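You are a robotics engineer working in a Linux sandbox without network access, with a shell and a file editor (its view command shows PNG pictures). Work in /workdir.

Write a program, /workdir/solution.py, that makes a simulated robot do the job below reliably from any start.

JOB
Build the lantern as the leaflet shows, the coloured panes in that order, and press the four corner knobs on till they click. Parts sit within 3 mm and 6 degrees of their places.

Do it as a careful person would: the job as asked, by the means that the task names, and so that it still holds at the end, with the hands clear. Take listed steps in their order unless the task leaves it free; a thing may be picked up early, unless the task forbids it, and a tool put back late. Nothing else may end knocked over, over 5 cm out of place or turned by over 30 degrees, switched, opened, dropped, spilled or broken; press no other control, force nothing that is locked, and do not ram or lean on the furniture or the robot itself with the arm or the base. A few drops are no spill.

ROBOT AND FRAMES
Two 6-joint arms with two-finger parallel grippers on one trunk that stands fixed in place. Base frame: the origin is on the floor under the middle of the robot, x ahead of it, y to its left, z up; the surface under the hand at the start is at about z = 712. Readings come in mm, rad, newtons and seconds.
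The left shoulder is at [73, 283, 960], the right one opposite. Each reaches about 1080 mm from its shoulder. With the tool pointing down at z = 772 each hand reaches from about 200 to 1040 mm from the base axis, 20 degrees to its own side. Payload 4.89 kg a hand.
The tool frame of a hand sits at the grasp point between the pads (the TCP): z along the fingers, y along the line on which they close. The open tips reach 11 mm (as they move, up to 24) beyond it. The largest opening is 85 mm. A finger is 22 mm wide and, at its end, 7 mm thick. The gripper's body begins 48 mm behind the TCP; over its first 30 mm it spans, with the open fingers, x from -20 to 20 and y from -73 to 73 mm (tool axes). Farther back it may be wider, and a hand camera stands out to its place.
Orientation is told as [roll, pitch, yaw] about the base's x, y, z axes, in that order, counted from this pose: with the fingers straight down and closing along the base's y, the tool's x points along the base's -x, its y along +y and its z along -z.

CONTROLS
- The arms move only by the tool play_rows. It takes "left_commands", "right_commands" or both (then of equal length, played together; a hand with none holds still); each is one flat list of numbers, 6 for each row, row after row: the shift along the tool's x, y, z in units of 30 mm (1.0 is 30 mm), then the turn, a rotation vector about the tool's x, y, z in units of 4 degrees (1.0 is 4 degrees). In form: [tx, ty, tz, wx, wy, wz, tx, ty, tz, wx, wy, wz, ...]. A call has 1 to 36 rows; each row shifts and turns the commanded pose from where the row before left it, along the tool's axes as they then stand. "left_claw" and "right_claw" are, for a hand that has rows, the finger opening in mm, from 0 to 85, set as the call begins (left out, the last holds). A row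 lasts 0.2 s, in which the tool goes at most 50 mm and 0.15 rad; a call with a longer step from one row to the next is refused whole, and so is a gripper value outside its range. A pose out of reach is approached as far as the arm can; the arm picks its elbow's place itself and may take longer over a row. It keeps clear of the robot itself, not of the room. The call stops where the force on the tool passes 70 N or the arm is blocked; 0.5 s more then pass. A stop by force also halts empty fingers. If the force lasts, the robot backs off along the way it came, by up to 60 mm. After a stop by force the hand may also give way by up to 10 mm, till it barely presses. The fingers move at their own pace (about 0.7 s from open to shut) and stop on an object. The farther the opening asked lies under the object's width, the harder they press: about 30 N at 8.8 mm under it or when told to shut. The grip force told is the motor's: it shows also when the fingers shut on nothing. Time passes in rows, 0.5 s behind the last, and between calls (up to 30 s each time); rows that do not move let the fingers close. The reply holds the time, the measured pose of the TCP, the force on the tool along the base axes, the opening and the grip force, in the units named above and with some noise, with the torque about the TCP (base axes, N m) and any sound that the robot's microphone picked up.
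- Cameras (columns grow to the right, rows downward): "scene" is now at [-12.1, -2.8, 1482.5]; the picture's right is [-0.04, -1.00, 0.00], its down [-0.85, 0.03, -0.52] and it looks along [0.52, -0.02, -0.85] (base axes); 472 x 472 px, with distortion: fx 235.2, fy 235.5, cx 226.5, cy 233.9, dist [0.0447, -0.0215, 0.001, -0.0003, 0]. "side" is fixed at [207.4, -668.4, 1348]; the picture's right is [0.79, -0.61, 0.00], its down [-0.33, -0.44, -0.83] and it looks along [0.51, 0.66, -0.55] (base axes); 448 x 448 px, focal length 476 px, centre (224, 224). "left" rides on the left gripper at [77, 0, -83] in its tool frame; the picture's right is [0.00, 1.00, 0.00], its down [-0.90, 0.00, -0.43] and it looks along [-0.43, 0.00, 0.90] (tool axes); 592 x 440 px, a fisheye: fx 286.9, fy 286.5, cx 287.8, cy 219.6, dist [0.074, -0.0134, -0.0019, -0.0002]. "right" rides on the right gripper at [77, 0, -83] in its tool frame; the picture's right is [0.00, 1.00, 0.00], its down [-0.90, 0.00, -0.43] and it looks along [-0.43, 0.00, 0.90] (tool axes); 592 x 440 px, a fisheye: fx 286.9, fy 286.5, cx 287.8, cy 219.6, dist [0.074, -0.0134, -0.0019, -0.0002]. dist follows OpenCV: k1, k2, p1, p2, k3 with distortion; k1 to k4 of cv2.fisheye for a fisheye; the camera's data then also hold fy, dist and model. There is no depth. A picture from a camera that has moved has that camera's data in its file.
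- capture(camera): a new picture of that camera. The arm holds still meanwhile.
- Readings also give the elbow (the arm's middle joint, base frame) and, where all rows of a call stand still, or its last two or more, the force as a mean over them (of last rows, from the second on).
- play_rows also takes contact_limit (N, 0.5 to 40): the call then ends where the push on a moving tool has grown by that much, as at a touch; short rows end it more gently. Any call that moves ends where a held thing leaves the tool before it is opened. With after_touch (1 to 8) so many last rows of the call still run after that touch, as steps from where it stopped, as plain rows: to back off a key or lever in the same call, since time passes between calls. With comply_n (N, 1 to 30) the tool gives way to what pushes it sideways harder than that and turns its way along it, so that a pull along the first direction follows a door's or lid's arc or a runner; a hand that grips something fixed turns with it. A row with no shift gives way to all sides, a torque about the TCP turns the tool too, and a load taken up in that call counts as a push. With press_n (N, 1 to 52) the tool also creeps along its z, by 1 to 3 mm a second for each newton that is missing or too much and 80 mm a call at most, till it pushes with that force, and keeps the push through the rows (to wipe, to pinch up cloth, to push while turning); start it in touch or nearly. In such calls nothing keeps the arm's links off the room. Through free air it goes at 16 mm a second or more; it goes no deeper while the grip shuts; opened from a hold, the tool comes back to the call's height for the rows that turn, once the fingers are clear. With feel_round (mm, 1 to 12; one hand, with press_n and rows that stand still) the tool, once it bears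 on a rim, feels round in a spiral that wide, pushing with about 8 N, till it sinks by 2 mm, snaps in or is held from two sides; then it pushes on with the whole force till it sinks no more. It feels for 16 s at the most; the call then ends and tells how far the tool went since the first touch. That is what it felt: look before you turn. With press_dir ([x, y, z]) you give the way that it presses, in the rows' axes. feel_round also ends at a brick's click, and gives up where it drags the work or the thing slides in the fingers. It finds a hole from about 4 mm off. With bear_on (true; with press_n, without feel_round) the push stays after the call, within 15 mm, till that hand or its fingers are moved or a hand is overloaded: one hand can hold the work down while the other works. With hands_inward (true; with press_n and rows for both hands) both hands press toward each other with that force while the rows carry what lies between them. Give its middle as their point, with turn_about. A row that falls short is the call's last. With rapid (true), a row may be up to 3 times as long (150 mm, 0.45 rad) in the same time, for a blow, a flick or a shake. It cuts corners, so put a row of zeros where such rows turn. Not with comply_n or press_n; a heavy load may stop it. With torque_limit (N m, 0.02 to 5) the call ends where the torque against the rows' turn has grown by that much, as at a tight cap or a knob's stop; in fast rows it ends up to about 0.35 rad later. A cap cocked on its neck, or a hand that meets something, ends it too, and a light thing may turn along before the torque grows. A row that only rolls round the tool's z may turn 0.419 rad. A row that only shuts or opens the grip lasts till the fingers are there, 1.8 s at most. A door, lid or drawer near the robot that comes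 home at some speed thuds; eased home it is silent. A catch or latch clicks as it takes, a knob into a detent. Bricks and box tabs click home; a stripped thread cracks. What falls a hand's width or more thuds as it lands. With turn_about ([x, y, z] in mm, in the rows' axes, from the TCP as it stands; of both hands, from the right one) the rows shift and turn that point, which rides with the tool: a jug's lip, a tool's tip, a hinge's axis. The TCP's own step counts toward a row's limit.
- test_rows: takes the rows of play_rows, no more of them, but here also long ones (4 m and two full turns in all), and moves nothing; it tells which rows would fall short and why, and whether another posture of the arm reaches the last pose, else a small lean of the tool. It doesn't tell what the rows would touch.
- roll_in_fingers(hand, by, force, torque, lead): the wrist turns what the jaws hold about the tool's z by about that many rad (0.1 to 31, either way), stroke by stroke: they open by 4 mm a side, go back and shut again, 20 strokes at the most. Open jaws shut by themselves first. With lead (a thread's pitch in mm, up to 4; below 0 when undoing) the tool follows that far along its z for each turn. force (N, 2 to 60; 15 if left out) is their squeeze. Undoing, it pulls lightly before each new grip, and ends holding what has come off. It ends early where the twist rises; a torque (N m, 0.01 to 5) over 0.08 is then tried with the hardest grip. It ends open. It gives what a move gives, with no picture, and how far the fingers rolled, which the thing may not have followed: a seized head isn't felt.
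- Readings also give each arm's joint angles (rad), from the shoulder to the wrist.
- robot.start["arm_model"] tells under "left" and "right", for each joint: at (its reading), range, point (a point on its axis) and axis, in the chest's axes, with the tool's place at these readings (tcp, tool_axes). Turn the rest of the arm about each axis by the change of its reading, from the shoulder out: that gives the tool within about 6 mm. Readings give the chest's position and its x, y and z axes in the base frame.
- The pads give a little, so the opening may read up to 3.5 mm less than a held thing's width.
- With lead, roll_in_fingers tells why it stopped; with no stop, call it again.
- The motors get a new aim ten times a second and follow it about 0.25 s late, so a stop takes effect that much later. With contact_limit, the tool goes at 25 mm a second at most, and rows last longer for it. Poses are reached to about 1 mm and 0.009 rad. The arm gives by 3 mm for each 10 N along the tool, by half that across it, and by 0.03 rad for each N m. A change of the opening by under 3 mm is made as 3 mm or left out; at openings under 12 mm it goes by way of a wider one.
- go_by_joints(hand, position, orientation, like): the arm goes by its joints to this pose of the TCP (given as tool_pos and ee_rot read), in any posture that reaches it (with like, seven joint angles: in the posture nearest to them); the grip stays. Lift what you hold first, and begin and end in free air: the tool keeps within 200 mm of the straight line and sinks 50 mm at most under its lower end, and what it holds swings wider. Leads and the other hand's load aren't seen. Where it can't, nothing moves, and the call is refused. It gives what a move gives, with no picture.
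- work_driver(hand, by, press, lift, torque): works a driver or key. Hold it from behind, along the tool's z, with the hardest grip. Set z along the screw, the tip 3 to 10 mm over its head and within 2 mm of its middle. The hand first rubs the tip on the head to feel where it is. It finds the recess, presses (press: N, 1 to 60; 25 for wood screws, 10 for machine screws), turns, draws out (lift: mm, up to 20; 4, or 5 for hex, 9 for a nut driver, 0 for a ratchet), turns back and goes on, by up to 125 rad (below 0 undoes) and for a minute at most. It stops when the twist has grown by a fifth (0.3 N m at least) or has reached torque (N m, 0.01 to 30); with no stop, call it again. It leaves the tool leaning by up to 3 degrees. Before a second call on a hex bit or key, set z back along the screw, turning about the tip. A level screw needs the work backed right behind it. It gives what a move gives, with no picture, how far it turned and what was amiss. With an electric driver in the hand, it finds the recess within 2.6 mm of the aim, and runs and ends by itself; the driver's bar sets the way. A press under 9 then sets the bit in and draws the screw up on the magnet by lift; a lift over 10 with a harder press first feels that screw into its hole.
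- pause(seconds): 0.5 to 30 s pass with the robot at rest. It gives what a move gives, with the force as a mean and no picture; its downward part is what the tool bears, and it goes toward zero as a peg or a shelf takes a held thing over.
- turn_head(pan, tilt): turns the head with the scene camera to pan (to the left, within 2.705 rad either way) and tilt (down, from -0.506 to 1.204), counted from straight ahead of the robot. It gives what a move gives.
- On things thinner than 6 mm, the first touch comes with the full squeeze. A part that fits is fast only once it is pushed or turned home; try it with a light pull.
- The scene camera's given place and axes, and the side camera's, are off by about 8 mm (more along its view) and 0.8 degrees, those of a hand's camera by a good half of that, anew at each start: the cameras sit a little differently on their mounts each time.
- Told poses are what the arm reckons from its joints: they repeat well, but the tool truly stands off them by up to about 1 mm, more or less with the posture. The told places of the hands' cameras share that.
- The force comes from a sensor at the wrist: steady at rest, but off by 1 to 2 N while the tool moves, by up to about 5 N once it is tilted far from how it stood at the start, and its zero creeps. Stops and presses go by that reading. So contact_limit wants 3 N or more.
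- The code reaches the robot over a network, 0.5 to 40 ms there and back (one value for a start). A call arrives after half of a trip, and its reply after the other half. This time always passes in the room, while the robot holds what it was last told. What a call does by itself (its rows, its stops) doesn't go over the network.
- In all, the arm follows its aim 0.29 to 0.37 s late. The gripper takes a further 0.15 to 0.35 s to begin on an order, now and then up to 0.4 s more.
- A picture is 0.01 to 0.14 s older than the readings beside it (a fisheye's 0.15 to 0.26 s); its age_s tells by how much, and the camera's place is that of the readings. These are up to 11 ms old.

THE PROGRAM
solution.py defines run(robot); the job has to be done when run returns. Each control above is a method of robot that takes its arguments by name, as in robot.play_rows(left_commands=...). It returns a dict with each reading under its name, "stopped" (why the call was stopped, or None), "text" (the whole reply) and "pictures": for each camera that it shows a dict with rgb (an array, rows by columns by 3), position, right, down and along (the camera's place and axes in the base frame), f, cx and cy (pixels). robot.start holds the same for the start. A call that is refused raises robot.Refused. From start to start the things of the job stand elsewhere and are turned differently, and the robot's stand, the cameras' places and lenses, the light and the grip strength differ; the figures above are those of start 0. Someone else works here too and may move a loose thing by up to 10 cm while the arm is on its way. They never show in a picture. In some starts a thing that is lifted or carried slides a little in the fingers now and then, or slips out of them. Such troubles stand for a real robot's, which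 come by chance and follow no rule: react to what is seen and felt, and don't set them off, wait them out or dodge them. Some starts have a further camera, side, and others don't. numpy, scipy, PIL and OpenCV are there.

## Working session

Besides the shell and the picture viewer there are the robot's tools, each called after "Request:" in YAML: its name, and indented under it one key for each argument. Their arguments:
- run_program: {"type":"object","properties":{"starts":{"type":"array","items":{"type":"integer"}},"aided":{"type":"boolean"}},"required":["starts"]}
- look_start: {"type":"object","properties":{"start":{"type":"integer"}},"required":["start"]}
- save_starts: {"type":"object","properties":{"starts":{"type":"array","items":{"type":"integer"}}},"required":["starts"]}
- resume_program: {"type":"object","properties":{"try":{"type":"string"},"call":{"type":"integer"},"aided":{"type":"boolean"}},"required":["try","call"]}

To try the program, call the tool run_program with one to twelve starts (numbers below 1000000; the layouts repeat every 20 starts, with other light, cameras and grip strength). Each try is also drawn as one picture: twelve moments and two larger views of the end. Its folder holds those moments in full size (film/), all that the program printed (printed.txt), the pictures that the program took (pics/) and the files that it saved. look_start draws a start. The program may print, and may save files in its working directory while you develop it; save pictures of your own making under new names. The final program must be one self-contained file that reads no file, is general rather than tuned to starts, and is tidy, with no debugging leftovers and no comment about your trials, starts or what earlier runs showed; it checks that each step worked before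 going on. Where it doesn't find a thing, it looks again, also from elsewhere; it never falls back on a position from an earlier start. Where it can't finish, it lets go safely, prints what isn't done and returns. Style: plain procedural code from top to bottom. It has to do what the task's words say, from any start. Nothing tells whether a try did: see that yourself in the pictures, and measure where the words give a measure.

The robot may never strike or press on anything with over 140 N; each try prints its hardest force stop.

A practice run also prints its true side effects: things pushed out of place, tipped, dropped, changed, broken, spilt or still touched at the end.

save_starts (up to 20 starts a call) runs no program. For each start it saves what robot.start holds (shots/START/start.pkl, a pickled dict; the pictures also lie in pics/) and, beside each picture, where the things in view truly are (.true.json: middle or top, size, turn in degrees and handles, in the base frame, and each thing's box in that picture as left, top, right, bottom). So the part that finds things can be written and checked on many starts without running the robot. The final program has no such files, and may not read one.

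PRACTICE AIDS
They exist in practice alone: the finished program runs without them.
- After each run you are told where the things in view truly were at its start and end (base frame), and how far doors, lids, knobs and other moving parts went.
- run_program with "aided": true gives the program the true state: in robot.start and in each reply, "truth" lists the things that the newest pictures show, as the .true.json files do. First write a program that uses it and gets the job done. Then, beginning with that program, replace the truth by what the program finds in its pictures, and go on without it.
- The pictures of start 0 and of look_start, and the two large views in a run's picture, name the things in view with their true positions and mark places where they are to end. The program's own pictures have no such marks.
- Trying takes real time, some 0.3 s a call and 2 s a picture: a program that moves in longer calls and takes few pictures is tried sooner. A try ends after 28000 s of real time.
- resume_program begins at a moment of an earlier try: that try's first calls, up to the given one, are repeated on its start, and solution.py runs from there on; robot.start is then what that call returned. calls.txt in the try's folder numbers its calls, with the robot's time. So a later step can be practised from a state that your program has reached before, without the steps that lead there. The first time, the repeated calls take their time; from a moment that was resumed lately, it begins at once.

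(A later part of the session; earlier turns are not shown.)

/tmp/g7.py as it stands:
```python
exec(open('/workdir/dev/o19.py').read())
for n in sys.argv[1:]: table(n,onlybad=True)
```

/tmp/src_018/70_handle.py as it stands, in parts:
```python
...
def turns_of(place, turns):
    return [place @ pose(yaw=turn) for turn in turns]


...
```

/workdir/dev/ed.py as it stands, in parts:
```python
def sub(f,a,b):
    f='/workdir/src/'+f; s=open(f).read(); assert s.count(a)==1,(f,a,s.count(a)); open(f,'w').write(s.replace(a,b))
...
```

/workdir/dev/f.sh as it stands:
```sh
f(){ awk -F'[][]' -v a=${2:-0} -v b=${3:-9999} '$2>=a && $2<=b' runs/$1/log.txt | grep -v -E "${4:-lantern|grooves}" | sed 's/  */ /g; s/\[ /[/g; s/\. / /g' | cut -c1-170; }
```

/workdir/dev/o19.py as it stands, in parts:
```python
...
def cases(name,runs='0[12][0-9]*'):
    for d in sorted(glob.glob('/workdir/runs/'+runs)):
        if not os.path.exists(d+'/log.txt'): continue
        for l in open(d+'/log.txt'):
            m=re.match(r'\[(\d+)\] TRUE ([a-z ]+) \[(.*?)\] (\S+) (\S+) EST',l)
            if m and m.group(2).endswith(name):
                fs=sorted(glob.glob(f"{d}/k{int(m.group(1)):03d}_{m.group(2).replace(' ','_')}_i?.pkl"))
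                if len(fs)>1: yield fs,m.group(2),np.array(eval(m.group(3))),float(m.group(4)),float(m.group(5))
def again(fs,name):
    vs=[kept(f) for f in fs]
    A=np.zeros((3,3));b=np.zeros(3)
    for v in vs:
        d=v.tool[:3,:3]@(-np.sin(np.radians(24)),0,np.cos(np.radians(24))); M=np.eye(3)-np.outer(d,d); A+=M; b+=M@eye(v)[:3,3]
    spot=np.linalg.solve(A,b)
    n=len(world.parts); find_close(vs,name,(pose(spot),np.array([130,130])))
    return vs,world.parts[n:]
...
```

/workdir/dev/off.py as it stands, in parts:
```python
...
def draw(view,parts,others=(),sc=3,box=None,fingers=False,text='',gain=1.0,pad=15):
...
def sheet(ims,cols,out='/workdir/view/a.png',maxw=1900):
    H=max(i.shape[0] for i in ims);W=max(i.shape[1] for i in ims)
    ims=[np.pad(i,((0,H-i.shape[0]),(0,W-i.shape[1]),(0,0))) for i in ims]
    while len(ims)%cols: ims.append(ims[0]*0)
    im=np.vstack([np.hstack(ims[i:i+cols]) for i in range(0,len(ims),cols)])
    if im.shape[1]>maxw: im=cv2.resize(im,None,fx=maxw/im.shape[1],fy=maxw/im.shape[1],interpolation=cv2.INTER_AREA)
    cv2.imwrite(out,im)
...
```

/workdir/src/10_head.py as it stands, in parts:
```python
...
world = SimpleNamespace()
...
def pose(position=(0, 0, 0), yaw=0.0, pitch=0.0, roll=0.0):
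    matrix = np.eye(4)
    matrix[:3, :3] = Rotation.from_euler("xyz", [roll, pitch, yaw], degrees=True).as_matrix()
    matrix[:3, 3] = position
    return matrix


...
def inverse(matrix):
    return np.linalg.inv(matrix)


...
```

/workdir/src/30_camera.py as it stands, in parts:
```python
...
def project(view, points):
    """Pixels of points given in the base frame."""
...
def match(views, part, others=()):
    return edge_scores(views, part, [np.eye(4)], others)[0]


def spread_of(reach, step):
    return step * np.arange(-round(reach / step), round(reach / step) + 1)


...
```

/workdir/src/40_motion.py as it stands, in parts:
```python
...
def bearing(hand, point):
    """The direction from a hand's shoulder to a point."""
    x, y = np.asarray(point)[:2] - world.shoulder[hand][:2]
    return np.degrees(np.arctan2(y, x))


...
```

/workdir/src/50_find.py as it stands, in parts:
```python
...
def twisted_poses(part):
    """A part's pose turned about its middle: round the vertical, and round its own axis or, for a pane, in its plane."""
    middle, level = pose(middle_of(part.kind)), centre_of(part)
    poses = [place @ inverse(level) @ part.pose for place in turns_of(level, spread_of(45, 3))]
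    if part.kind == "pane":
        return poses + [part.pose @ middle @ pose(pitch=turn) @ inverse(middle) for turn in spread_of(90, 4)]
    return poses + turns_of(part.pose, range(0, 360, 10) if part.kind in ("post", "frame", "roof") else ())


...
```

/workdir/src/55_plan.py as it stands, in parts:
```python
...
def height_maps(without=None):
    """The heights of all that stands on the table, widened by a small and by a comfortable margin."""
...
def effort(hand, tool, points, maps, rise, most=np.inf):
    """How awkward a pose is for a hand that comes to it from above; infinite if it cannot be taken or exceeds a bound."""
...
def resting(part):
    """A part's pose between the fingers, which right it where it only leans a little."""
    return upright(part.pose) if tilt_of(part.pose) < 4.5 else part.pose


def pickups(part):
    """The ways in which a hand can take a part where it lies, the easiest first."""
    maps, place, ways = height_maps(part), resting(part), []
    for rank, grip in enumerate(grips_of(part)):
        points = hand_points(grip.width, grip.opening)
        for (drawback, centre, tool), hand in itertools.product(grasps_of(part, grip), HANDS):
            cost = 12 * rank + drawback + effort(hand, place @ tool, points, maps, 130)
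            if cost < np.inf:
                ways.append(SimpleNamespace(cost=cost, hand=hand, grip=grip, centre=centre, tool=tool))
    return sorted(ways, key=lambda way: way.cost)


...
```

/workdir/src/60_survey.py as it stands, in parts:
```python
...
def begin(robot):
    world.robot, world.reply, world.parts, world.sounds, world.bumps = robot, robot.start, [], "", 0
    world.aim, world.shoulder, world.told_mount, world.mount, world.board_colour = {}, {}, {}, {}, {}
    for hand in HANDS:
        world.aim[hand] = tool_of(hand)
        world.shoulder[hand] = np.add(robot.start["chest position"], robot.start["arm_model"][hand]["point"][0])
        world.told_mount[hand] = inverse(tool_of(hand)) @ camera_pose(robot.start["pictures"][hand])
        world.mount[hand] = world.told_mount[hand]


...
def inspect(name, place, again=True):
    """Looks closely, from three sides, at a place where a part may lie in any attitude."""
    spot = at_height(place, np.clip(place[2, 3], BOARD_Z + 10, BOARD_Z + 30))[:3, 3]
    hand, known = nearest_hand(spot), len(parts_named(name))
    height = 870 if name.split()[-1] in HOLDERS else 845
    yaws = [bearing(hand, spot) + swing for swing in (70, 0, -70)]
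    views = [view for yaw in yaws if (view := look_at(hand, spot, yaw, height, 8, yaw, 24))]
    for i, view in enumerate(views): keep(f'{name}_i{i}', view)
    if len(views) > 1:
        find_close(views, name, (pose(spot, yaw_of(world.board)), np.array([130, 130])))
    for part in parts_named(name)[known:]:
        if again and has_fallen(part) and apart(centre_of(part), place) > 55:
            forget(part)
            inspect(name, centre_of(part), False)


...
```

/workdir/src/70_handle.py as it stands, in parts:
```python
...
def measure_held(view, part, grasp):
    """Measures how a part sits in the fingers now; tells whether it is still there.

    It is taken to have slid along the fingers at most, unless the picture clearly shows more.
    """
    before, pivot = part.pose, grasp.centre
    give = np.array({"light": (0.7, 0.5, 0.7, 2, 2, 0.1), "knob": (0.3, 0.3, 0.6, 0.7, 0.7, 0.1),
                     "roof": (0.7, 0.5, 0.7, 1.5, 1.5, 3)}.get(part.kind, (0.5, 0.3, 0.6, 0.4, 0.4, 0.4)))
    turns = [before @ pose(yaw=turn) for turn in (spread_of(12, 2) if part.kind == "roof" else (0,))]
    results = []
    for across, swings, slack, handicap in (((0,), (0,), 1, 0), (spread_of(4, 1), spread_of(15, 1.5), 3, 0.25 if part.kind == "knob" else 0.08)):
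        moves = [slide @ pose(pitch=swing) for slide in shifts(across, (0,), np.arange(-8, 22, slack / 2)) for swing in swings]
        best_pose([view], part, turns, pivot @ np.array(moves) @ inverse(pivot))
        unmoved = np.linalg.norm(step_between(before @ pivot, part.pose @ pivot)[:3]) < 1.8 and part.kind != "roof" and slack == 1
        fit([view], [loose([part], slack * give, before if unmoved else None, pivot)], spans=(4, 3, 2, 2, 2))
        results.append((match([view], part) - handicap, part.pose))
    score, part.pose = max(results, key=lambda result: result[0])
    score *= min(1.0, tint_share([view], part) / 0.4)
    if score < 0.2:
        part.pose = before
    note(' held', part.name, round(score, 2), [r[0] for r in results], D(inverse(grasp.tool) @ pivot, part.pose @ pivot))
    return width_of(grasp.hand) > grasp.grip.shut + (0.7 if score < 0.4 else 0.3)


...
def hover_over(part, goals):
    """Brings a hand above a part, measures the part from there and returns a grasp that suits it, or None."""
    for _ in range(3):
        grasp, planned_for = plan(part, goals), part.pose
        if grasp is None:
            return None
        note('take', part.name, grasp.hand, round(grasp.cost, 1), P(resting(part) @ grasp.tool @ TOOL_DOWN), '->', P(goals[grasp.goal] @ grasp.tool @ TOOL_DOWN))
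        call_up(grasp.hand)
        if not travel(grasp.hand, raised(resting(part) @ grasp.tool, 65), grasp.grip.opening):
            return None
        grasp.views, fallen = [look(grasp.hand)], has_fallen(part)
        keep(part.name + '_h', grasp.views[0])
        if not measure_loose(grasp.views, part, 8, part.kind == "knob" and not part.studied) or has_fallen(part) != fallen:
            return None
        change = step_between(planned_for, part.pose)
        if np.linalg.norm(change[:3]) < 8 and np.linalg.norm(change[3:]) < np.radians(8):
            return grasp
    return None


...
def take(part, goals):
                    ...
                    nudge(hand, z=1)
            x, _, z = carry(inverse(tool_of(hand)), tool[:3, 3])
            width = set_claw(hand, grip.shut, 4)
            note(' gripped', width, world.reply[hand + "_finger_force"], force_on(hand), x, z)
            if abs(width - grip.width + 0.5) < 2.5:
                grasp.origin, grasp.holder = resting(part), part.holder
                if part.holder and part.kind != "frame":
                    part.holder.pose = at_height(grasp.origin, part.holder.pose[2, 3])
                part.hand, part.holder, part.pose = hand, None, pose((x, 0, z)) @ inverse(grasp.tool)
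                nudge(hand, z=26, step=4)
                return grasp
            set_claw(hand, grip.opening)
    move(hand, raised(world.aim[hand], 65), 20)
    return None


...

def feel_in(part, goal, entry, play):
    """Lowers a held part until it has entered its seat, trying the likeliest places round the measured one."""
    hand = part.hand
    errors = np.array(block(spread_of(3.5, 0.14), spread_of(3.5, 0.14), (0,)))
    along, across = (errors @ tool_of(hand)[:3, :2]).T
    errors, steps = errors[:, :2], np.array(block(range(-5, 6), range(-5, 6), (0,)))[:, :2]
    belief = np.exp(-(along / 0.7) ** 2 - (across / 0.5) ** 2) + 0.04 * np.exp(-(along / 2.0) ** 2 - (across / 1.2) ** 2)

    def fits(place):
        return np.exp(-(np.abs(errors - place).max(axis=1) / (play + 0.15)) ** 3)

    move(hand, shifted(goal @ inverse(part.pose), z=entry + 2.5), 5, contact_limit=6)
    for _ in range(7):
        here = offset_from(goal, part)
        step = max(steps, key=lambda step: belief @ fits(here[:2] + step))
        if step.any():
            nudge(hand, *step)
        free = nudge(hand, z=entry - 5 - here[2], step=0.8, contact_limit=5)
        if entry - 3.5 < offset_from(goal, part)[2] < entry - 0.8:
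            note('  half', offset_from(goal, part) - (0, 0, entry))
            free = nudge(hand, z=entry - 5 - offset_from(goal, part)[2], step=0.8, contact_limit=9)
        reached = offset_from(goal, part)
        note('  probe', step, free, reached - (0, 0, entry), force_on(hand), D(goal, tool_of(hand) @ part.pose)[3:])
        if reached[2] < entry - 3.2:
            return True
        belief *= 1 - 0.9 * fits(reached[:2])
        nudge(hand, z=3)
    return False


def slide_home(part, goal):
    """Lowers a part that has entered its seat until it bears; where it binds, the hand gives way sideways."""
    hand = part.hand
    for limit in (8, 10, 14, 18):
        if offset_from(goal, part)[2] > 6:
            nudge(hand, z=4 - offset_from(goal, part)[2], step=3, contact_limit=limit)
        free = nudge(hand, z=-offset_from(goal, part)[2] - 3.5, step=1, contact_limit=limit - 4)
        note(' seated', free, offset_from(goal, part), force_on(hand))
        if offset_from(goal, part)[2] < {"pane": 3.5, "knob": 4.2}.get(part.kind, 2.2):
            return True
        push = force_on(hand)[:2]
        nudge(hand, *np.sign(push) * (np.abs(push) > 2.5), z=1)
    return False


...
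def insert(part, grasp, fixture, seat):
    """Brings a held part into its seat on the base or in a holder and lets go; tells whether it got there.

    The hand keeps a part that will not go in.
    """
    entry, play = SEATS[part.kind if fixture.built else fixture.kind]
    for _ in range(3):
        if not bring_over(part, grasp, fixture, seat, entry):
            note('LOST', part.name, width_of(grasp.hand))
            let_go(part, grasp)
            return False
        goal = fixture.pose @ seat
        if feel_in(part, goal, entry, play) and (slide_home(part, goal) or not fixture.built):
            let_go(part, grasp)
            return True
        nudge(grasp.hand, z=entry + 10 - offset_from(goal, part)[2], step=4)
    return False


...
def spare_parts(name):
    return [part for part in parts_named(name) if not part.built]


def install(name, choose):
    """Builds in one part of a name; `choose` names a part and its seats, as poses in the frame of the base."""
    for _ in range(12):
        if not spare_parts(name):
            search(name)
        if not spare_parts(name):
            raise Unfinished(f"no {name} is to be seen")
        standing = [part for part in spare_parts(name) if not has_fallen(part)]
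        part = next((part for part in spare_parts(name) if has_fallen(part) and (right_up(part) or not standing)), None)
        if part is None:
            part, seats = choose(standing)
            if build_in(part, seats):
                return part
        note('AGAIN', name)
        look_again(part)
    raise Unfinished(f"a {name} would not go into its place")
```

```bash
cd /workdir; . dev/f.sh; f 021_start29 140 330 "lantern|grooves|stray|seated|tilt|found" | head -70; cat > /tmp/g6.py <<'E'
exec(open('/workdir/dev/o19.py').read())
ims=[]
for fs,nm,c,yaw,tilt in cases('post','021_start29'):
    if 'k246' in fs[0]:
        vs,ps=again(fs,nm)
        for v in vs:
            cc=project(v,c[None])[0]; ims.append(draw(v,ps,world.parts,box=[*(cc-100),*(cc+100)],sc=3,gain=1.2))
sheet(ims,3)
E
timeout 100 python3 /tmp/g6.py
```

```text
[140] held post 0.28 [0.4, 0.17] [-0.46 -0.16 0.34 0.19 -0.1 0.24]
[142] down [1.03 -0.16 -6.86] [1.1 1.4 -0.7] 0.24
[144] AGAIN post
[150] TRUE post [602.0, 124.0, 778.0] 59.0 0 EST [600.8 123.41 777.07]
[156] loose post 0.73 [601 123.4 728.7 -0.1 -0.1 58.9] 0.11
[156] loose post 0.73 [601 123.4 728.7 -0.1 -0.1 58.9] 0.11
[156] take post right 0.2 [601 123.4 809.6 0 0 58.9] -> [801.7 -148.1 813.6 -0.1 0.1 -89.9]
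[159] loose post 0.77 [603.3 123 729.9 -0.3 -0.6 59.6] 0.64
[162] loose post 0.78 [602.8 122.6 729.8 -0.3 -0.3 59.4] 0.41
[166] gripped 17.9 35.5 [-0.04 -0.25 0.77] 0.43 0.9
[171] held post 0.61 [0.61, 0.53] [0.14 -0.23 0.9 0.07 -0.08 -0.05]
[173] held post 0.59 [0.59, 0.54] [-0.01 -0.27 0.85 -0 -0.08 -0.12]
[177] probe [0 -1] False [-0.18 0.1 0.54] [0.3 -0.1 1 ] [-0.11 0.3 -0.18]
[179] probe [0 0] False [-0.38 0.2 0.64] [0.3 0.1 0.8] [-0.11 0.3 -0.18]
[182] probe [0 -1] False [-0.08 -0.8 1.24] [0.6 -0.1 1.1] [-0.11 0.3 -0.18]
[185] probe [0 1] False [-0.08 0.2 0.34] [-0.1 -0.3 0.9] [-0.11 0.3 -0.18]
[188] probe [1 0] False [1.22 0.14 1.34] [-0.2 0.3 1.5] [-0.11 0.18 -0.13]
[191] probe [-1 1] False [-0.48 1.5 -0.56] [0.1 -0.7 0.5] [-0.11 0.3 -0.13]
[194] probe [1 -1] False [0.34 0.4 0.44] [-0.6 0.2 0.5] [-0.16 0.3 -0.13]
[200] held post 0.63 [0.63, 0.56] [-0.16 -0.18 0.96 0.21 -0.26 -0.18]
[202] held post 0.61 [0.61, 0.55] [-0.17 -0.17 1.04 0.22 -0.07 -0.22]
[205] probe [0 0] False [0.03 0.23 0.09] [0.6 -0.2 0.4] [-0.3 0.34 -0.16]
[208] probe [0 -1] False [0.33 -1.24 1.29] [0.7 -0.4 0.9] [-0.3 0.22 -0.16]
[211] probe [0 1] False [0.13 0.13 0.09] [-0.1 0.2 0.9] [-0.3 0.34 -0.16]
[213] probe [0 0] False [0.03 0.03 -0.21] [0 -0.2 0.6] [-0.3 0.34 -0.16]
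[216] probe [-1 -1] False [-0.67 -0.87 1.09] [0.3 -0.2 0.4] [-0.3 0.34 -0.16]
[219] probe [1 2] True [-0.11 0.92 -5.61] [-1.1 -0.1 1 ] [-0.19 0.34 -0.16]
[223] check post 0.64 [0.05 0.11 0.41 -0.04 -0.31 -0.06]
[223] take post left 3.1 [824.1 160.5 811.8 0 -10 -89.5] -> [802.2 -53 815.9 -0 -10 0.2]
[227] loose post 0.66 [824 160.1 729.9 -0.1 -0.2 -90.3] 0.25
[230] loose post 0.66 [824.2 159.6 729.8 -0.1 -0.3 -89.7] 0.34
[233] gripped 17.9 35.8 [-0.85 -0.38 0.22] 0.23 -0.44
[236] !! stopped in row 12 (left hand): the held thing left the tool; the commanded pose is now the measured one {}
[236] MISS left [-2.43 24.51 0.98 1.44 -0.25 9.73] stopped in row 12 (left hand): the held thing left the tool; the commanded pose is now the measured one
[237] held post 0.0 [-0.09, 0.02] [0.23 0 -0.44 0 -0 0 ]
[237] LOST post 0.0
[239] AGAIN post
[246] TRUE post [778.0, -44.0, 743.0] -16.0 90 EST [782.02 -41.55 745.08]
[246] take post left 18.2 [784.6 -4.4 760.6 35.2 -39.3 -130 ] -> [615.2 115.8 820.9 -0 45.1 -26.5]
[250] loose post 0.32 [767.5 -82.3 746 89.6 27.5 163.9] 89.62
[250] AGAIN post
[258] TRUE post [778.0, -44.0, 743.0] -16.0 90 EST [779.27 -44.93 742.45]
[258] take post right 12.2 [782.4 -32.2 760.6 -1.9 -40 75.4] -> [633.7 -85.4 771.4 0 50.1 61.5]
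[260] loose post 0.67 [792.3 2.2 742.3 -34 -88.8 108 ] 89.01
[263] loose post 0.62 [792.3 2.4 742.3 -34.6 -89.2 108.6] 89.34
[267] gripped 17.9 35.8 [-0.62 -0.72 0.83] 0.26 -0.07
[272] held post 0.52 [0.55, 0.47] [-0.04 -0.22 1.05 -0.06 -0.24 -0.13]
[274] down [-0.18 -0.29 -7.44] [-3.2 -0.1 1.9] 0.26
[276] AGAIN post
[282] TRUE post [625.0, -99.0, 778.0] -28.0 0 EST [625.95 -99.73 777.36]
[288] loose post 0.74 [625.8 -100.6 728.7 -0.5 -0.3 -29.1] 0.6
[288] loose post 0.74 [625.8 -100.6 728.7 -0.5 -0.3 -29.1] 0.6
[288] take post right 0.9 [625.8 -100.6 809.7 0 0 -29.1] -> [803.4 -53 814.4 -0 0 0.2]
[290] loose post 0.76 [625.4 -100.5 730 -0.6 -0.5 -27.8] 0.74
[293] loose post 0.68 [625.2 -100.1 729.8 -0.4 -0.2 -28.7] 0.5
[296] gripped 17.9 35.2 [0.19 -0.06 0.32] 0.25 -0.0
[301] held post 0.77 [0.77, 0.71] [-0.06 -0.22 2.13 0.2 -0.05 -0.07]
[303] held post 0.78 [0.78, 0.72] [-0.21 -0.23 2.26 0.2 0.2 -0.12]
[307] probe [1 0] True [-0.23 -0.42 -4.79] [0.1 -0.5 0.4] [0.07 0.56 -0.16]
[312] check post 0.8 [0.02 -0.53 0.01 -0.21 -0.41 0.7 ]
[312] take post left 0.3 [749.2 159.4 810.5 0 0 0.2] -> [708.5 -53.9 814.3 0 0 0.4]
[316] loose post 0.58 [749.2 159.6 729.9 -0.3 0 90.5] 0.28
[319] loose post 0.66 [749.1 159.2 729.9 -0.1 0.1 89.5] 0.17
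[322] gripped 17.9 35.8 [-0.52 -0.65 0.17] 0.5 0.0
[327] held post 0.68 [0.68, 0.63] [0.25 -0.07 0.11 0.48 0.13 -0.05]
[329] held post 0.75 [0.75, 0.68] [0.08 -0.08 0.34 0.48 0.26 -0.06]
```

View /workdir/view/a.png

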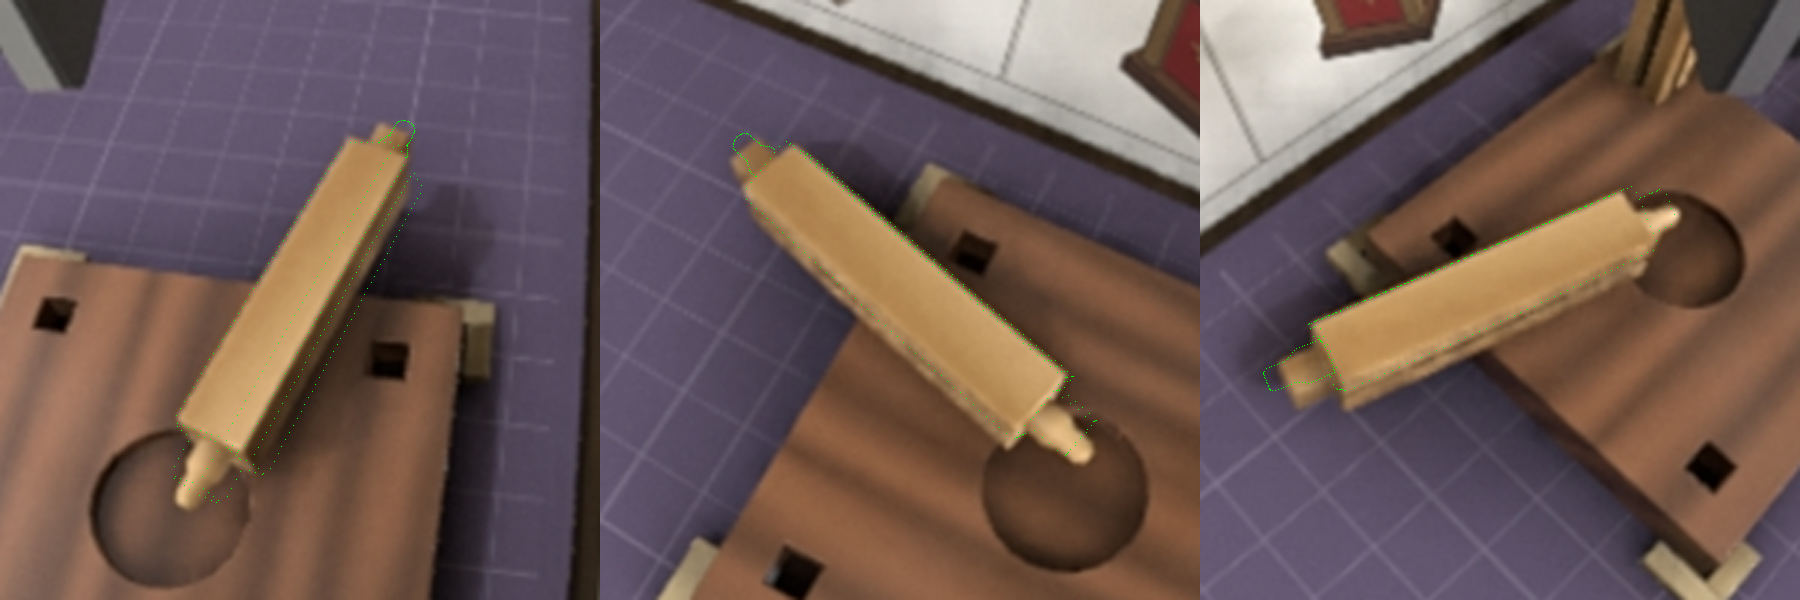

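```bash
cd /workdir; cat > dev/probes.py <<'E'
import re,glob,sys,numpy as np
np.set_printoptions(precision=2,suppress=True,linewidth=200)
R={}
for d in sorted(glob.glob('/workdir/runs/'+sys.argv[1]+'_start*')):
    ps=[]
    for l in open(d+'/log.txt'):
        m=re.match(r'\[\d+\] take (.*) (left|right) .* -> \[(.*)\]',l)
        if m: kind=m.group(1).split()[-1]; yaw=float(m.group(3).split()[5]); ps=[]; hand=m.group(2)
        m=re.match(r'\[(\d+)\] +probe \[.*?\] (\w+) \[(.*?)\]',l)
        if m:
            x,y,z=map(float,m.group(3).split()); c,s=np.cos(np.radians(yaw)),np.sin(np.radians(yaw)); ps.append((c*x+s*y,-s*x+c*y,z))
            if z<-3.2: R.setdefault(kind,[]).append((len(ps),ps[-1][:2],d[14:],m.group(1),hand))
for k,v in R.items():
    print(k,np.bincount([n for n,*_ in v]))
    for n,p,d,c,h in v:
        if n>2: print('    ',n,np.array(p),d,c,h)
E
python3 dev/probes.py '0[12][0-9]' 2>&1 | tail -40 || true; python3 dev/probes.py '02[01]'
```

```text
Traceback (most recent call last):
  File "/workdir/dev/probes.py", line 6, in <module>
    for l in open(d+'/log.txt'):
             ~~~~^^^^^^^^^^^^^^
FileNotFoundError: [Errno 2] No such file or directory: '/workdir/runs/010_start0/log.txt'
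pane [ 0 21  7  4  1  0  0  0  1  1  0  1  0  0  0  0  1  0  0  0  0  0 15  5  2  0  0  0  0  1  0  0  0  0  1]
     4 [1.5  0.46] 020_start7 291 right
     23 [ 0.74 -0.51] 021_start21 315 right
     22 [ 0.72 -0.14] 021_start21 428 right
     29 [ 0.45 -0.09] 021_start21 576 right
     24 [0.72 0.2 ] 021_start21 697 right
     22 [ 0.73 -0.29] 021_start21 811 right
     22 [0.63 0.37] 021_start21 924 right
     23 [0.71 0.74] 021_start21 1041 right
     23 [0.3  0.19] 021_start21 1158 right
     22 [ 0.82 -0.29] 021_start21 1272 right
     23 [0.44 0.19] 021_start21 1389 right
     22 [0.48 0.13] 021_start21 1503 right
     22 [0.17 0.86] 021_start24 365 left
     22 [0.1  0.53] 021_start26 323 right
     22 [ 0.56 -0.2 ] 021_start26 436 right
     34 [0.99 0.38] 021_start26 606 right
     23 [1.   0.15] 021_start26 780 right
     22 [ 0.59 -0.84] 021_start26 895 right
     22 [0.51 0.24] 021_start26 1014 right
     16 [ 0.11 -0.31] 021_start34 263 right
     22 [ 0.12 -0.12] 021_start34 378 right
     22 [-0.1   0.19] 021_start34 542 right
     22 [-0.22  0.89] 021_start34 661 right
     22 [ 0.2  -0.08] 021_start34 775 right
     22 [ 0.17 -0.5 ] 021_start34 891 right
     3 [ 1.29 -1.15] 021_start34 1003 right
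     24 [-0.21 -0.45] 021_start34 1122 right
     8 [0.04 0.08] 021_start37 348 right
     3 [-0.14  0.01] 021_start37 421 right
     9 [-0.21  2.01] 021_start37 460 right
     3 [ 0.44 -0.17] 021_start37 533 right
     11 [-0.3   0.77] 021_start37 587 right
     3 [-0.24  0.08] 021_start37 661 right
post [ 0 23  3  0  0  0  0  0  0  0  0  0  0  1  0  0  0  0  0  0  1]
     20 [-1.34 -0.81] 020_start5 176 left
     13 [-0.92 -0.11] 021_start29 219 right
light [0 6]
frame [0 3]
knob [0 7 0 0 0 0 0 0 0 0 0 0 0 0 0 1]
     15 [-0.55  0.2 ] 021_start37 883 right
```

```bash
cd /workdir; . dev/f.sh; f 021_start29 700 1100 "lantern|grooves|stray|tilt|found|probe|loose" | head -90
```

```text
[700] TRUE blue pane [758.0, -405.0, 763.0] -90.0 180 EST [758.43 -406.04 763.42]
[700] take blue pane right 1.3 [758.6 -406.2 797.4 0 0 89.7] -> [754.7 -53 811.4 0.1 0.1 0.1]
[708] gripped 2.9 30.4 [-0.24 -0.63 0.89] 0.09 0.19
[711] DROPPED blue pane [758.1 -384.4 853.3 0.2 -0.4 84.4] B [754.7 -100.4]
[712] !! None {'heard': 'thud'}
[713] LOST blue pane 0.0
[715] AGAIN blue pane
[721] TRUE blue pane [720.0, -387.0, 757.0] -90.0 118 EST [721.01 -388.23 756.16]
[721] take blue pane right 19.1 [704.2 -388.1 774.4 -0.3 -35 0.2] -> [766.9 -404.9 786.1 0 26.8 -0.6]
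[728] straddle -2.74 [0.8 0.9 1.1]
[729] straddle [-2.3 -1.28 -2.15 4.52 0.34 -3.12] [0.9 0.9 0.3]
[730] straddle [-1.08 -2.38 -0.56 2.42 0.24 -1.64] [0.9 0.9 0.8]
[731] straddle [-0.11 -3.77 0.84 0.66 0.35 -0.45] [0.4 1.1 1.3]
[732] straddle [0.09 -4.77 0.95 -0.24 0.47 0.16] [0.3 1.2 1.1]
[733] straddle [1.22 -5.06 2.24 -0.24 0.36 0.16] [0.8 1.1 1.2]
[734] gripped 85.1 31.4 [0.01 1.01 1.65] -1.19 -2.22
[739] held blue pane 0.72 [0.39, 0.72] [-5.47 0.09 1.99 0.44 -1.78 1.51]
[741] held blue pane 0.81 [0.81, 0.72] [-5.5 0.14 2.04 0.47 -1.77 1.57]
[745] half [-0.27 -0.61 -1.12]
[751] seated False [0.13 0.59 -0.62] [-2.5 -2.3 1.3]
[753] AGAIN blue pane
[759] TRUE blue pane [758.0, -404.0, 763.0] -90.0 180 EST [758.54 -405.39 762.67]
[759] take blue pane right 1.3 [758.7 -405.6 796.6 0 0 89.4] -> [754.7 -53 811.4 0.1 0.1 0.1]
[767] gripped 2.9 30.7 [0.31 -0.63 0.74] 0.1 -0.89
[770] DROPPED blue pane [757.3 -359.6 853 0.4 -0.4 78.2] B [754.7 -100.4]
[771] !! None {'heard': 'thud'}
[772] LOST blue pane 0.0
[774] AGAIN blue pane
[786] TRUE blue pane [765.0, -301.0, 760.0] 175.0 90 EST [765.42 -302.26 760.18]
[786] take blue pane right 14.3 [760.4 -341.1 768.9 -12.9 -34.3 92.4] -> [758.3 -412.9 802 0 54.7 -90.7]
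[795] gripped 2.9 31.2 [0.01 -0.67 0.96] 0.24 0.05
[800] held blue pane 0.7 [0.69, 0.7] [-3.82 -0.06 2.69 0.14 15.06 -0.29]
[802] held blue pane 0.8 [0.8, 0.75] [-3.66 -0.09 2.58 0.15 15.07 -0.32]
[808] seated False [-0.13 -0.26 3.09] [-0.2 -1.5 1.4]
[810] AGAIN blue pane
[816] TRUE blue pane [757.0, -424.0, 763.0] -90.0 0 EST [758.11 -425.29 762.82]
[816] take blue pane right 1.3 [758.2 -425.5 796.8 0 0 89.5] -> [754.7 -53 811.4 0.1 0.1 0.1]
[825] gripped 2.9 30.4 [-0.07 -0.89 0.85] -0.34 -0.15
[829] held blue pane 0.86 [0.86, 0.82] [-0.57 -0.15 0.44 0.23 0.41 -0.07]
[831] held blue pane 0.9 [0.9, 0.82] [-0.98 -0.16 0.54 0.23 0.74 -0.05]
[837] seated False [0.08 0.5 1.42] [0.1 -0.6 1.3]
[840] check blue pane 0.96 [-0 0.28 0.17 -0.24 0.01 0.57]
[840] take green pane right 1.2 [831.6 -271.7 797 0 0 90.3] -> [803 -100.3 810.9 0.1 -0.1 90 ]
[851] gripped 2.9 30.7 [1.13 -0.85 0.71] 0.37 0.54
[855] held green pane 0.79 [0.79, 0.71] [0.28 -0.08 0.68 0.12 0.19 0.02]
[857] held green pane 0.77 [0.77, 0.71] [0.31 -0.07 0.63 0.14 0.22 -0.01]
[863] seated False [-0.5 1.25 0.79] [0.4 -1.3 1.3]
[866] check green pane 0.87 [0 -0.07 0.08 -0.48 -0 0.87]
[866] take yellow pane right 1.2 [760.6 -271.3 796.7 0 0 89.4] -> [754.4 -147.2 811.5 0.1 -0.2 0.1]
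[877] gripped 2.9 30.9 [3.78 -0.98 0.66] -0.28 0.18
[881] held yellow pane 0.74 [0.72, 0.74] [3.31 -0.14 2.22 0.2 -0.56 -0.01]
[883] held yellow pane 0.82 [0.82, 0.73] [3.45 -0.14 2.07 0.15 -0.42 -0.1 ]
[889] seated False [0.24 0.34 -0.36] [2.9 -0.9 1.3]
[892] check yellow pane 0.93 [0 0.09 0.15 0.1 0.02 -0.35]
[892] take red pane right 1.3 [829.7 -406.6 796.7 0 0 90.7] -> [706.7 -99.8 812 0.3 0.2 90.4]
[902] gripped 2.9 30.7 [1.42 -0.85 0.64] -0.55 0.58
[907] held red pane 0.79 [0.79, 0.71] [-0.84 0.08 0.82 0.15 0.27 -0.23]
[909] held red pane 0.83 [0.83, 0.75] [-1.16 0.1 0.43 0.16 0.52 -0.26]
[915] seated False [-0.25 0.61 0.95] [0.2 -0.9 1.7]
[918] check red pane 0.9 [-0 0.18 0.1 -0.28 -0 0.21]
[918] MARK panes t 1859.5 cpu 529
[918] take frame right 1.1 [596.9 -271.2 743.6 0 0 90.1] -> [753.4 -55.8 843.2 -0.1 -0.1 -0.5]
[929] gripped 32.0 36.2 [-0.02 -0.95 1.41] -0.41 -0.05
[933] held frame 0.7 [0.7, 0.63] [-0.61 -0.29 0.39 0.44 0.54 0.37]
[935] held frame 0.68 [0.68, 0.6] [-0.75 -0.33 0.43 0.53 0.57 0.4 ]
[941] seated False [-0.25 -0.05 0.83] [-0.2 -1.3 1.4]
[944] check frame 0.57 [0.34 -0.24 0.6 -0.04 0.18 0.36]
[944] MARK frame t 1896.1 cpu 531
[944] take knob left 0.2 [876.1 225.4 738.9 0 0 0.3] -> [705.8 -52.3 861.1 -0 0 -30.4]
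[950] AGAIN knob
[957] TRUE knob [869.0, 221.0, 722.0] 13.0 0 EST [868.22 220.3 721.77]
[957] take knob left 6.6 [866.8 220.2 740.4 -0 -12 2.2] -> [799.6 -52.2 862.8 -0 -12 -30.4]
[967] gripped 18.2 36.0 [0.35 -0.15 2.18] -0.67 -0.4
[971] held knob 0.46 [0.46, 0.31] [-0.72 -0.01 -0.19 -0.01 -0.07 0 ]
[973] held knob 0.56 [0.56, 0.35] [-0.78 -0.03 -0.07 -0 -0.17 0 ]
[977] seated False [-0.5 -0.6 2.24] [-0.1 -0.6 1.7]
[980] check knob 0.69 [0.4 -0.68 0.62 -0.16 0.24 0.08]
[984] press 12 [0.69 -0.74 1.31] [0.22 -0.12 9.94]
[985] !! None {'heard': 'snap'}
[985] press 20 [0.79 -1.14 0.31] [-0.56 0.02 17.88]
[986] take knob right 5.8 [745.2 -201.5 749.1 0 -12 75.9] -> [703.6 -53.3 865.2 0.1 -11.8 29.7]
[998] gripped 18.9 35.8 [-0.05 -0.55 0.82] -0.49 0.0
[1002] held knob 0.56 [0.56, 0.29] [-0.6 -0.15 -0.08 0.17 -0.1 -0 ]
[1004] held knob 0.54 [0.54, 0.32] [-0.75 -0.18 -0.06 0.35 -0.26 -0 ]
[1008] seated False [-1.43 0.62 -1.47] [0.4 0 1.4]
[1011] check knob 0.58 [-0.36 -0.26 -0.49 0.02 -0.17 0.09]
[1015] press 12 [0.48 0.6 -3.1 ] [-1.95 0.39 10.38]
[1016] press 20 [0.68 0.8 -3.4 ] [-3.13 0.86 18.54]
[1017] !! None {'heard': 'pop'}
[1017] press 28 [0.98 1.2 -4 ] [-4.58 0.87 26.34]
```

```bash
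cd /workdir; . dev/f.sh; f 021_start29 430 700 "lantern|grooves|stray|tilt|found|loose" | head -110 | cut -c1-140
```

```text
[430] probe [-1 0] False [-0.86 0.12 0.4 ] [0 -0.4 0.8] [0.21 0.3 0.09]
[433] probe [2 0] False [1.05 0.02 0.2 ] [0.7 -0.4 1.2] [0.21 0.41 0.09]
[436] probe [-1 0] False [0.55 0.22 0.4 ] [-0.4 -0.9 0.7] [0.21 0.41 0.09]
[439] probe [-1 1] False [-0.16 1.32 0.6 ] [-0.5 -0.6 0.8] [0.21 0.13 0.09]
[442] probe [0 -2] False [-1.45 -0.78 0.2 ] [-0.4 -0.2 1.4] [0.27 0.59 0.09]
[448] held blue pane 0.87 [0.87, 0.79] [-0.78 -0.21 19.13 0.25 0.38 -0.06]
[450] held blue pane 0.87 [0.87, 0.79] [-0.79 -0.24 19.15 0.23 0.35 -0.08]
[454] probe [1 -1] False [-0.14 0.03 -0.04] [-0.6 -0.3 1.1] [0.26 0.55 0.17]
[457] probe [1 0] False [1.06 0.23 0.16] [-0.5 -0.3 0.9] [0.26 0.55 0.17]
[460] probe [-1 0] False [0.16 0.03 -0.04] [-0.2 -0.2 0.9] [0.26 0.55 0.17]
[463] probe [-1 0] False [-1.14 0.33 0.26] [0.2 0 1.4] [0.26 0.55 0.17]
[466] probe [1 -1] False [0.06 -0.67 -0.14] [-0.1 0 1.3] [0.26 0.55 0.17]
[469] probe [0 1] False [0.16 0.33 -0.04] [0.1 -0.4 0.7] [0.26 0.55 0.17]
[472] probe [-1 -1] False [-1.14 -0.67 0.16] [-0.1 -0.6 1.2] [0.26 0.55 0.17]
[478] held blue pane 0.86 [0.86, 0.78] [-0.75 -0.21 19.09 0.25 0.45 -0.05]
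[480] held blue pane 0.85 [0.85, 0.77] [-0.76 -0.22 19.08 0.25 0.44 -0.06]
[484] probe [1 0] False [-0.24 0.58 0.25] [-0.3 -0.4 1 ] [0.23 0.56 0.21]
[487] probe [0 -1] False [-0.04 -0.42 0.25] [-0.1 -0.4 1.6] [0.23 0.56 0.21]
[490] probe [1 1] False [1.26 0.48 0.35] [-0.6 -0.3 1.4] [0.23 0.56 0.21]
[493] probe [-1 -1] False [0.16 -0.72 0.05] [-0.5 -0.5 1.5] [0.23 0.56 0.21]
[496] probe [0 1] False [0.16 0.58 0.15] [0 -0.2 1 ] [0.23 0.56 0.21]
[499] probe [-1 -1] False [-1.14 -0.52 0.05] [0.1 -0.2 0.8] [0.23 0.56 0.21]
[502] probe [2 0] False [0.76 -0.42 0.05] [-0.2 -0.1 1.1] [0.23 0.56 0.21]
[507] !! stopped in row 6 (right hand): the held thing left the tool; the commanded pose is now the measured one {}
[507] MISS right [-0.6 0.43 0.24 -0.52 -0.12 0.21] stopped in row 6 (right hand): the held thing left the tool; the commanded pose is now th
[508] held blue pane 0.0 [0.4, 0.56] [-0.76 -0.22 19.08 0.25 0.44 -0.06]
[508] LOST blue pane 0.0
[510] AGAIN blue pane
[516] TRUE blue pane [758.0, -405.0, 763.0] -90.0 4 EST [756.65 -405.54 762.65]
[516] take blue pane right 1.3 [757.8 -405.5 796.6 0 0 89.8] -> [756.7 -53.3 811.2 0.1 0.1 0.1]
[525] gripped 3.2 30.2 [4.38 -0.45 0.71] -0.27 0.03
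[529] held blue pane 0.72 [0.72, 0.68] [-0.09 -0.05 6.75 -0.08 0.07 -0.01]
[531] held blue pane 0.71 [0.71, 0.71] [3.27 -0.09 6.05 -0.02 -2.75 0.02]
[535] half [0.09 -0.46 -3.08]
[536] probe [1 0] True [0.11 0.34 -3.47] [1 -1.4 7.6] [0.07 0.75 0.02]
[538] seated False [-1.87 0.64 4 ] [0.2 -0.4 1.1]
[540] seated False [-1.97 0.34 3.9 ] [0.1 -0.7 1.7]
[542] seated False [-1.77 0.47 3.8 ] [-0.1 -1.2 1.3]
[544] seated False [-2.1 0.97 3.8 ] [-1.2 -1.5 13.7]
[550] held blue pane 0.64 [0.64, 0.29] [2.52 -0.03 21.97 -0.43 -2.72 0.05]
[552] held blue pane 0.66 [0.66, 0.59] [2.84 -0.03 13.58 -0.52 -2.78 -0.1 ]
[555] probe [0 0] True [-1.05 0.16 -4.83] [-0.3 -0.3 0.5] [0.1 0.56 0.03]
[557] seated True [-1.05 0.06 -3.23] [-0.8 -0.6 3.4]
[560] check blue pane 0.0 [-0 -0.07 0.03 0.11 -0.01 -0.42]
[562] check blue pane -0.06 [0 -0.06 -0.01 -0.2 0 0.02]
[564] check blue pane 0.0 [0.01 0.71 -0.09 0.35 -0.02 -0.41]
[564] AGAIN blue pane
[576] TRUE blue pane [722.0, -2.0, 729.0] 174.0 101 EST [723.14 -2.19 728.78]
[576] relay blue pane [629.7 73.7 727.1 90 -0.9 90 ]
[576] take blue pane left 23.1 [725.2 20.3 736.2 0.9 -5 -95.7] -> [654 73.5 738.9 0.9 6.4 0.1]
[585] straddle -5.08 [0.8 0.5 0.3]
[586] straddle [0.04 0.44 -0.33 5.98 0.22 -0.45] [0.7 -0.3 0.5]
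[587] straddle [0.53 -3.04 2.49 2.97 0.24 -0.16] [-0.1 -0.4 0.8]
[588] straddle [0.46 -4.34 3.18 0.91 -0.04 -0.04] [0.3 -0.5 0.6]
[589] straddle [0.26 -5.54 4.58 -0.11 0.07 0.02] [-0.4 -0.1 0.3]
[590] straddle [0.49 -5.97 5.46 0 0.07 0.02] [-0.3 -0.2 2.1]
[591] gripped 85.1 27.8 [-0.57 -0.05 3.84] -0.48 -5.46
[596] held blue pane 0.63 [0.63, 0.6] [-0.53 -0.06 -5.6 0.05 -0.14 -0.09]
[598] down [-0.87 0.68 -2.19] [0.1 0.8 1.3] 89.9
[600] AGAIN blue pane
[607] TRUE blue pane [675.0, 75.0, 719.0] -89.0 90 EST [673.72 75.08 718.91]
[607] relay blue pane [629.7 73.7 726.6 90 -0.1 90 ]
[607] take blue pane left 20.5 [696.7 75.8 729.8 0.1 0 1.9] -> [697.6 73.7 737.6 0.1 -0.3 -0 ]
[615] straddle -0.6 [0.1 -0.6 1.6]
[616] straddle [-0.61 0.11 -4.46 5.69 -0.08 -0.18] [-0.2 0.4 1.1]
[617] straddle [-0.66 -1.38 -2.46 2.72 -0.08 -0.07] [-0.1 -0.1 0 ]
[618] straddle [-0.7 -3.58 -0.95 0.77 -0.07 -0.07] [0.5 0.5 1.2]
[619] straddle [-0.67 -4.48 -0.45 -0.26 -0.19 -0.07] [0.2 -0.1 1.2]
[620] straddle [-0.56 -4.57 1.15 -0.21 -0.07 -0.07] [0.4 -0.5 2.5]
[621] gripped 85.1 26.8 [0.48 -0.12 4.1 ] 0.55 -1.14
[626] held blue pane 0.74 [0.74, 0.63] [0.6 0.11 -0.72 -0.16 0.23 0.12]
[628] down [1.27 0.81 -6.99] [1 0.1 0.9] 90.11
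[630] AGAIN blue pane
[637] TRUE blue pane [676.0, 75.0, 719.0] -91.0 90 EST [675.53 74.68 718.91]
[637] relay blue pane [652.2 34.7 726.8 90 0.4 150 ]
[637] take blue pane left 20.6 [652.5 75.1 730 0.4 0 -1.3] -> [686.2 93.7 737.8 0.4 -0.2 -120 ]
[645] straddle 0.08 [-0.1 0.1 1.6]
[646] straddle [-0.66 0.51 -5.36 5.77 -0.17 0.05] [0.1 -0.1 0.3]
[647] straddle [-0.2 -2.1 -4.15 2.68 -0.05 0.04] [0.9 1.2 3 ]
[648] straddle [-0.32 -3.38 -1.94 0.21 -0.05 -0.13] [0.4 2.3 6.8]
[649] straddle [-0.74 -4.37 -1.53 -0.76 -0.05 -0.25] [-0.6 2 5 ]
[650] straddle [-0.94 -4.67 -1.03 -1.1 -0.05 -0.36] [-1.8 2.6 9 ]
[651] gripped 75.5 8.8 [-1.28 3.69 15.94] 0.91 1.12
[653] AGAIN blue pane
[660] TRUE blue pane [677.0, 73.0, 719.0] -91.0 90 EST [675.87 73.07 718.98]
[660] take blue pane right 31.9 [688.2 72.9 733.6 0.2 25 -0.5] -> [741.1 -399.9 775.3 -0 -65 0.4]
[669] straddle -0.4 [-2.7 -2.7 2.4]
[670] straddle [1.89 -0.72 -4.35 5.28 0.54 2.16] [-1.6 -1.5 0.6]
[671] straddle [1.14 -2 -2.04 2.66 0.32 0.94] [-2.2 -1.7 0.5]
[672] straddle [0.89 -3.99 -0.59 1.04 0.41 0.11] [-2.7 -1.4 0.8]
[673] straddle [-0.1 -5.28 -0.16 -0.16 0.4 0.11] [-2.5 -1.5 0.6]
[674] straddle [-0.5 -5.07 1.19 -0.29 0.35 0.01] [-3.1 -2.2 3.4]
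[675] gripped 84.8 26.4 [-2.14 -2.29 4.13] 0.51 -1.17
[680] held blue pane 0.85 [0.85, 0.82] [0.47 -0.02 -0.37 -0.55 0.16 0.86]
[682] held blue pane 0.73 [0.73, 0.67] [0.57 -0.16 -0.33 -0.78 0.11 1.26]
[686] probe [1 0] False [0.48 0.28 0.65] [0.3 2 1.7] [0.13 0.06 0.01]
[689] probe [-1 0] True [-0.32 -0.27 -4.05] [0.1 1.8 1 ] [0.13 0.01 0 ]
[691] seated False [-0.7 -0.32 0.68] [0.7 1.8 1.9]
[693] AGAIN blue pane
[700] TRUE blue pane [758.0, -405.0, 763.0] -90.0 180 EST [758.43 -406.04 763.42]
[700] take blue pane right 1.3 [758.6 -406.2 797.4 0 0 89.7] -> [754.7 -53 811.4 0.1 0.1 0.1]
```

```bash
cd /workdir; python3 - <<'E'
exec(open('/workdir/dev/ed.py').read())
# held parts do not slide towards the palm
sub('70_handle.py','''    It is taken to have slid along the fingers at most, unless the picture clearly shows more.''','''    It is taken to have slid towards the tips at most, unless the picture clearly shows more.''')
sub('70_handle.py','''    turns = [before @ pose(yaw=turn) for turn in (spread_of(12, 2) if part.kind == "roof" else (0,))]''','''    turns = [start for place in (before, grasp.first) for start in turns_of(place, spread_of(12 * (part.kind == "roof"), 2))]''')
sub('70_handle.py','np.arange(-8, 22, slack / 2)','np.arange(-3, 22, slack / 2)')
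sub('70_handle.py','''                part.hand, part.holder, part.pose = hand, None, pose((x, 0, z)) @ inverse(grasp.tool)
''','''                grasp.first = pose((x, 0, z)) @ inverse(grasp.tool)
                part.hand, part.holder, part.pose = hand, None, grasp.first
''')
sub('70_handle.py','def feel_in(part, goal, entry, play):','def feel_in(part, goal, entry, play, tries):')
sub('70_handle.py','''    for _ in range(7):
        here''','''    for _ in range(tries):
        here''')
sub('70_handle.py','belief *= 1 - 0.9 * fits','belief *= 1 - 0.95 * fits')
sub('70_handle.py','''    for _ in range(3):
        if not bring_over''','''    for tries in (5, 16):
        if not bring_over''')
sub('70_handle.py','feel_in(part, goal, entry, play) and','feel_in(part, goal, entry, play, tries) and')
sub('70_handle.py','{"pane": 3.5, "knob": 4.2}','{"pane": 7, "knob": 4.2}')
# variety after setbacks
sub('55_plan.py','''            cost = 12 * rank + drawback + effort(hand, place @ tool, points, maps, 130)
''','''            cost = 12 * rank + drawback + effort(hand, place @ tool, points, maps, 130) + whims.uniform(0, 2 * world.setbacks)
''')
sub('55_plan.py','''    """The ways in which a hand can take a part where it lies, the easiest first."""
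    maps, place, ways = height_maps(part), resting(part), []
''','''    """The ways in which a hand can take a part where it lies: the easiest first, but ever more mixed after setbacks."""
    maps, place, ways, whims = height_maps(part), resting(part), [], np.random.default_rng(world.setbacks)
''')
sub('60_survey.py','''    world.robot, world.reply, world.parts, world.sounds, world.bumps = robot, robot.start, [], "", 0
''','''    world.robot, world.reply, world.parts, world.sounds = robot, robot.start, [], ""
    world.bumps, world.setbacks, world.random = 0, 0, np.random.default_rng(0)
''')
sub('60_survey.py','''    yaws = [bearing(hand, spot) + swing for swing in (70, 0, -70)]''','''    yaws = bearing(hand, spot) + world.random.uniform(-20, 20) + np.array([70, 0, -70])''')
sub('70_handle.py','''    for _ in range(12):
        if not spare_parts(name):
            search''','''    for attempt in range(20):
        world.setbacks = max(0, attempt - 3)
        if not spare_parts(name):
            search''')
# the post end for end
sub('50_find.py','''    return poses + turns_of(part.pose, range(0, 360, 10) if part.kind in ("post", "frame", "roof") else ())''','''    if part.kind == "post":
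        poses += turns_of(part.pose @ middle @ pose(roll=180) @ inverse(middle), range(0, 360, 10))
    return poses + turns_of(part.pose, range(0, 360, 10) if part.kind in ("post", "frame", "roof") else ())''')
sub('50_find.py','''round the vertical, and round its own axis or, for a pane, in its plane."""''','''round the vertical, and round its own axis, end for end or in its plane."""''')
E
cat >> dev/off.py <<'E'
_kept=kept
def kept(f):
    v=_kept(f); world.setbacks=getattr(world,'setbacks',0); world.random=np.random.default_rng(0)
    for p in world.parts:
        if not hasattr(p,'studied'): p.studied=getattr(p,'grooves_read',False)
    return v
E
timeout 550 python3 -u /tmp/g7.py post & timeout 550 python3 -u /tmp/g7.py light roof frame; wait
```

```text
light bad 0 of 0 0.0 s each
roof bad 0 of 0 0.0 s each
frame bad 0 of 1 9.1 s each
post bad 0 of 23 11.0 s each
```

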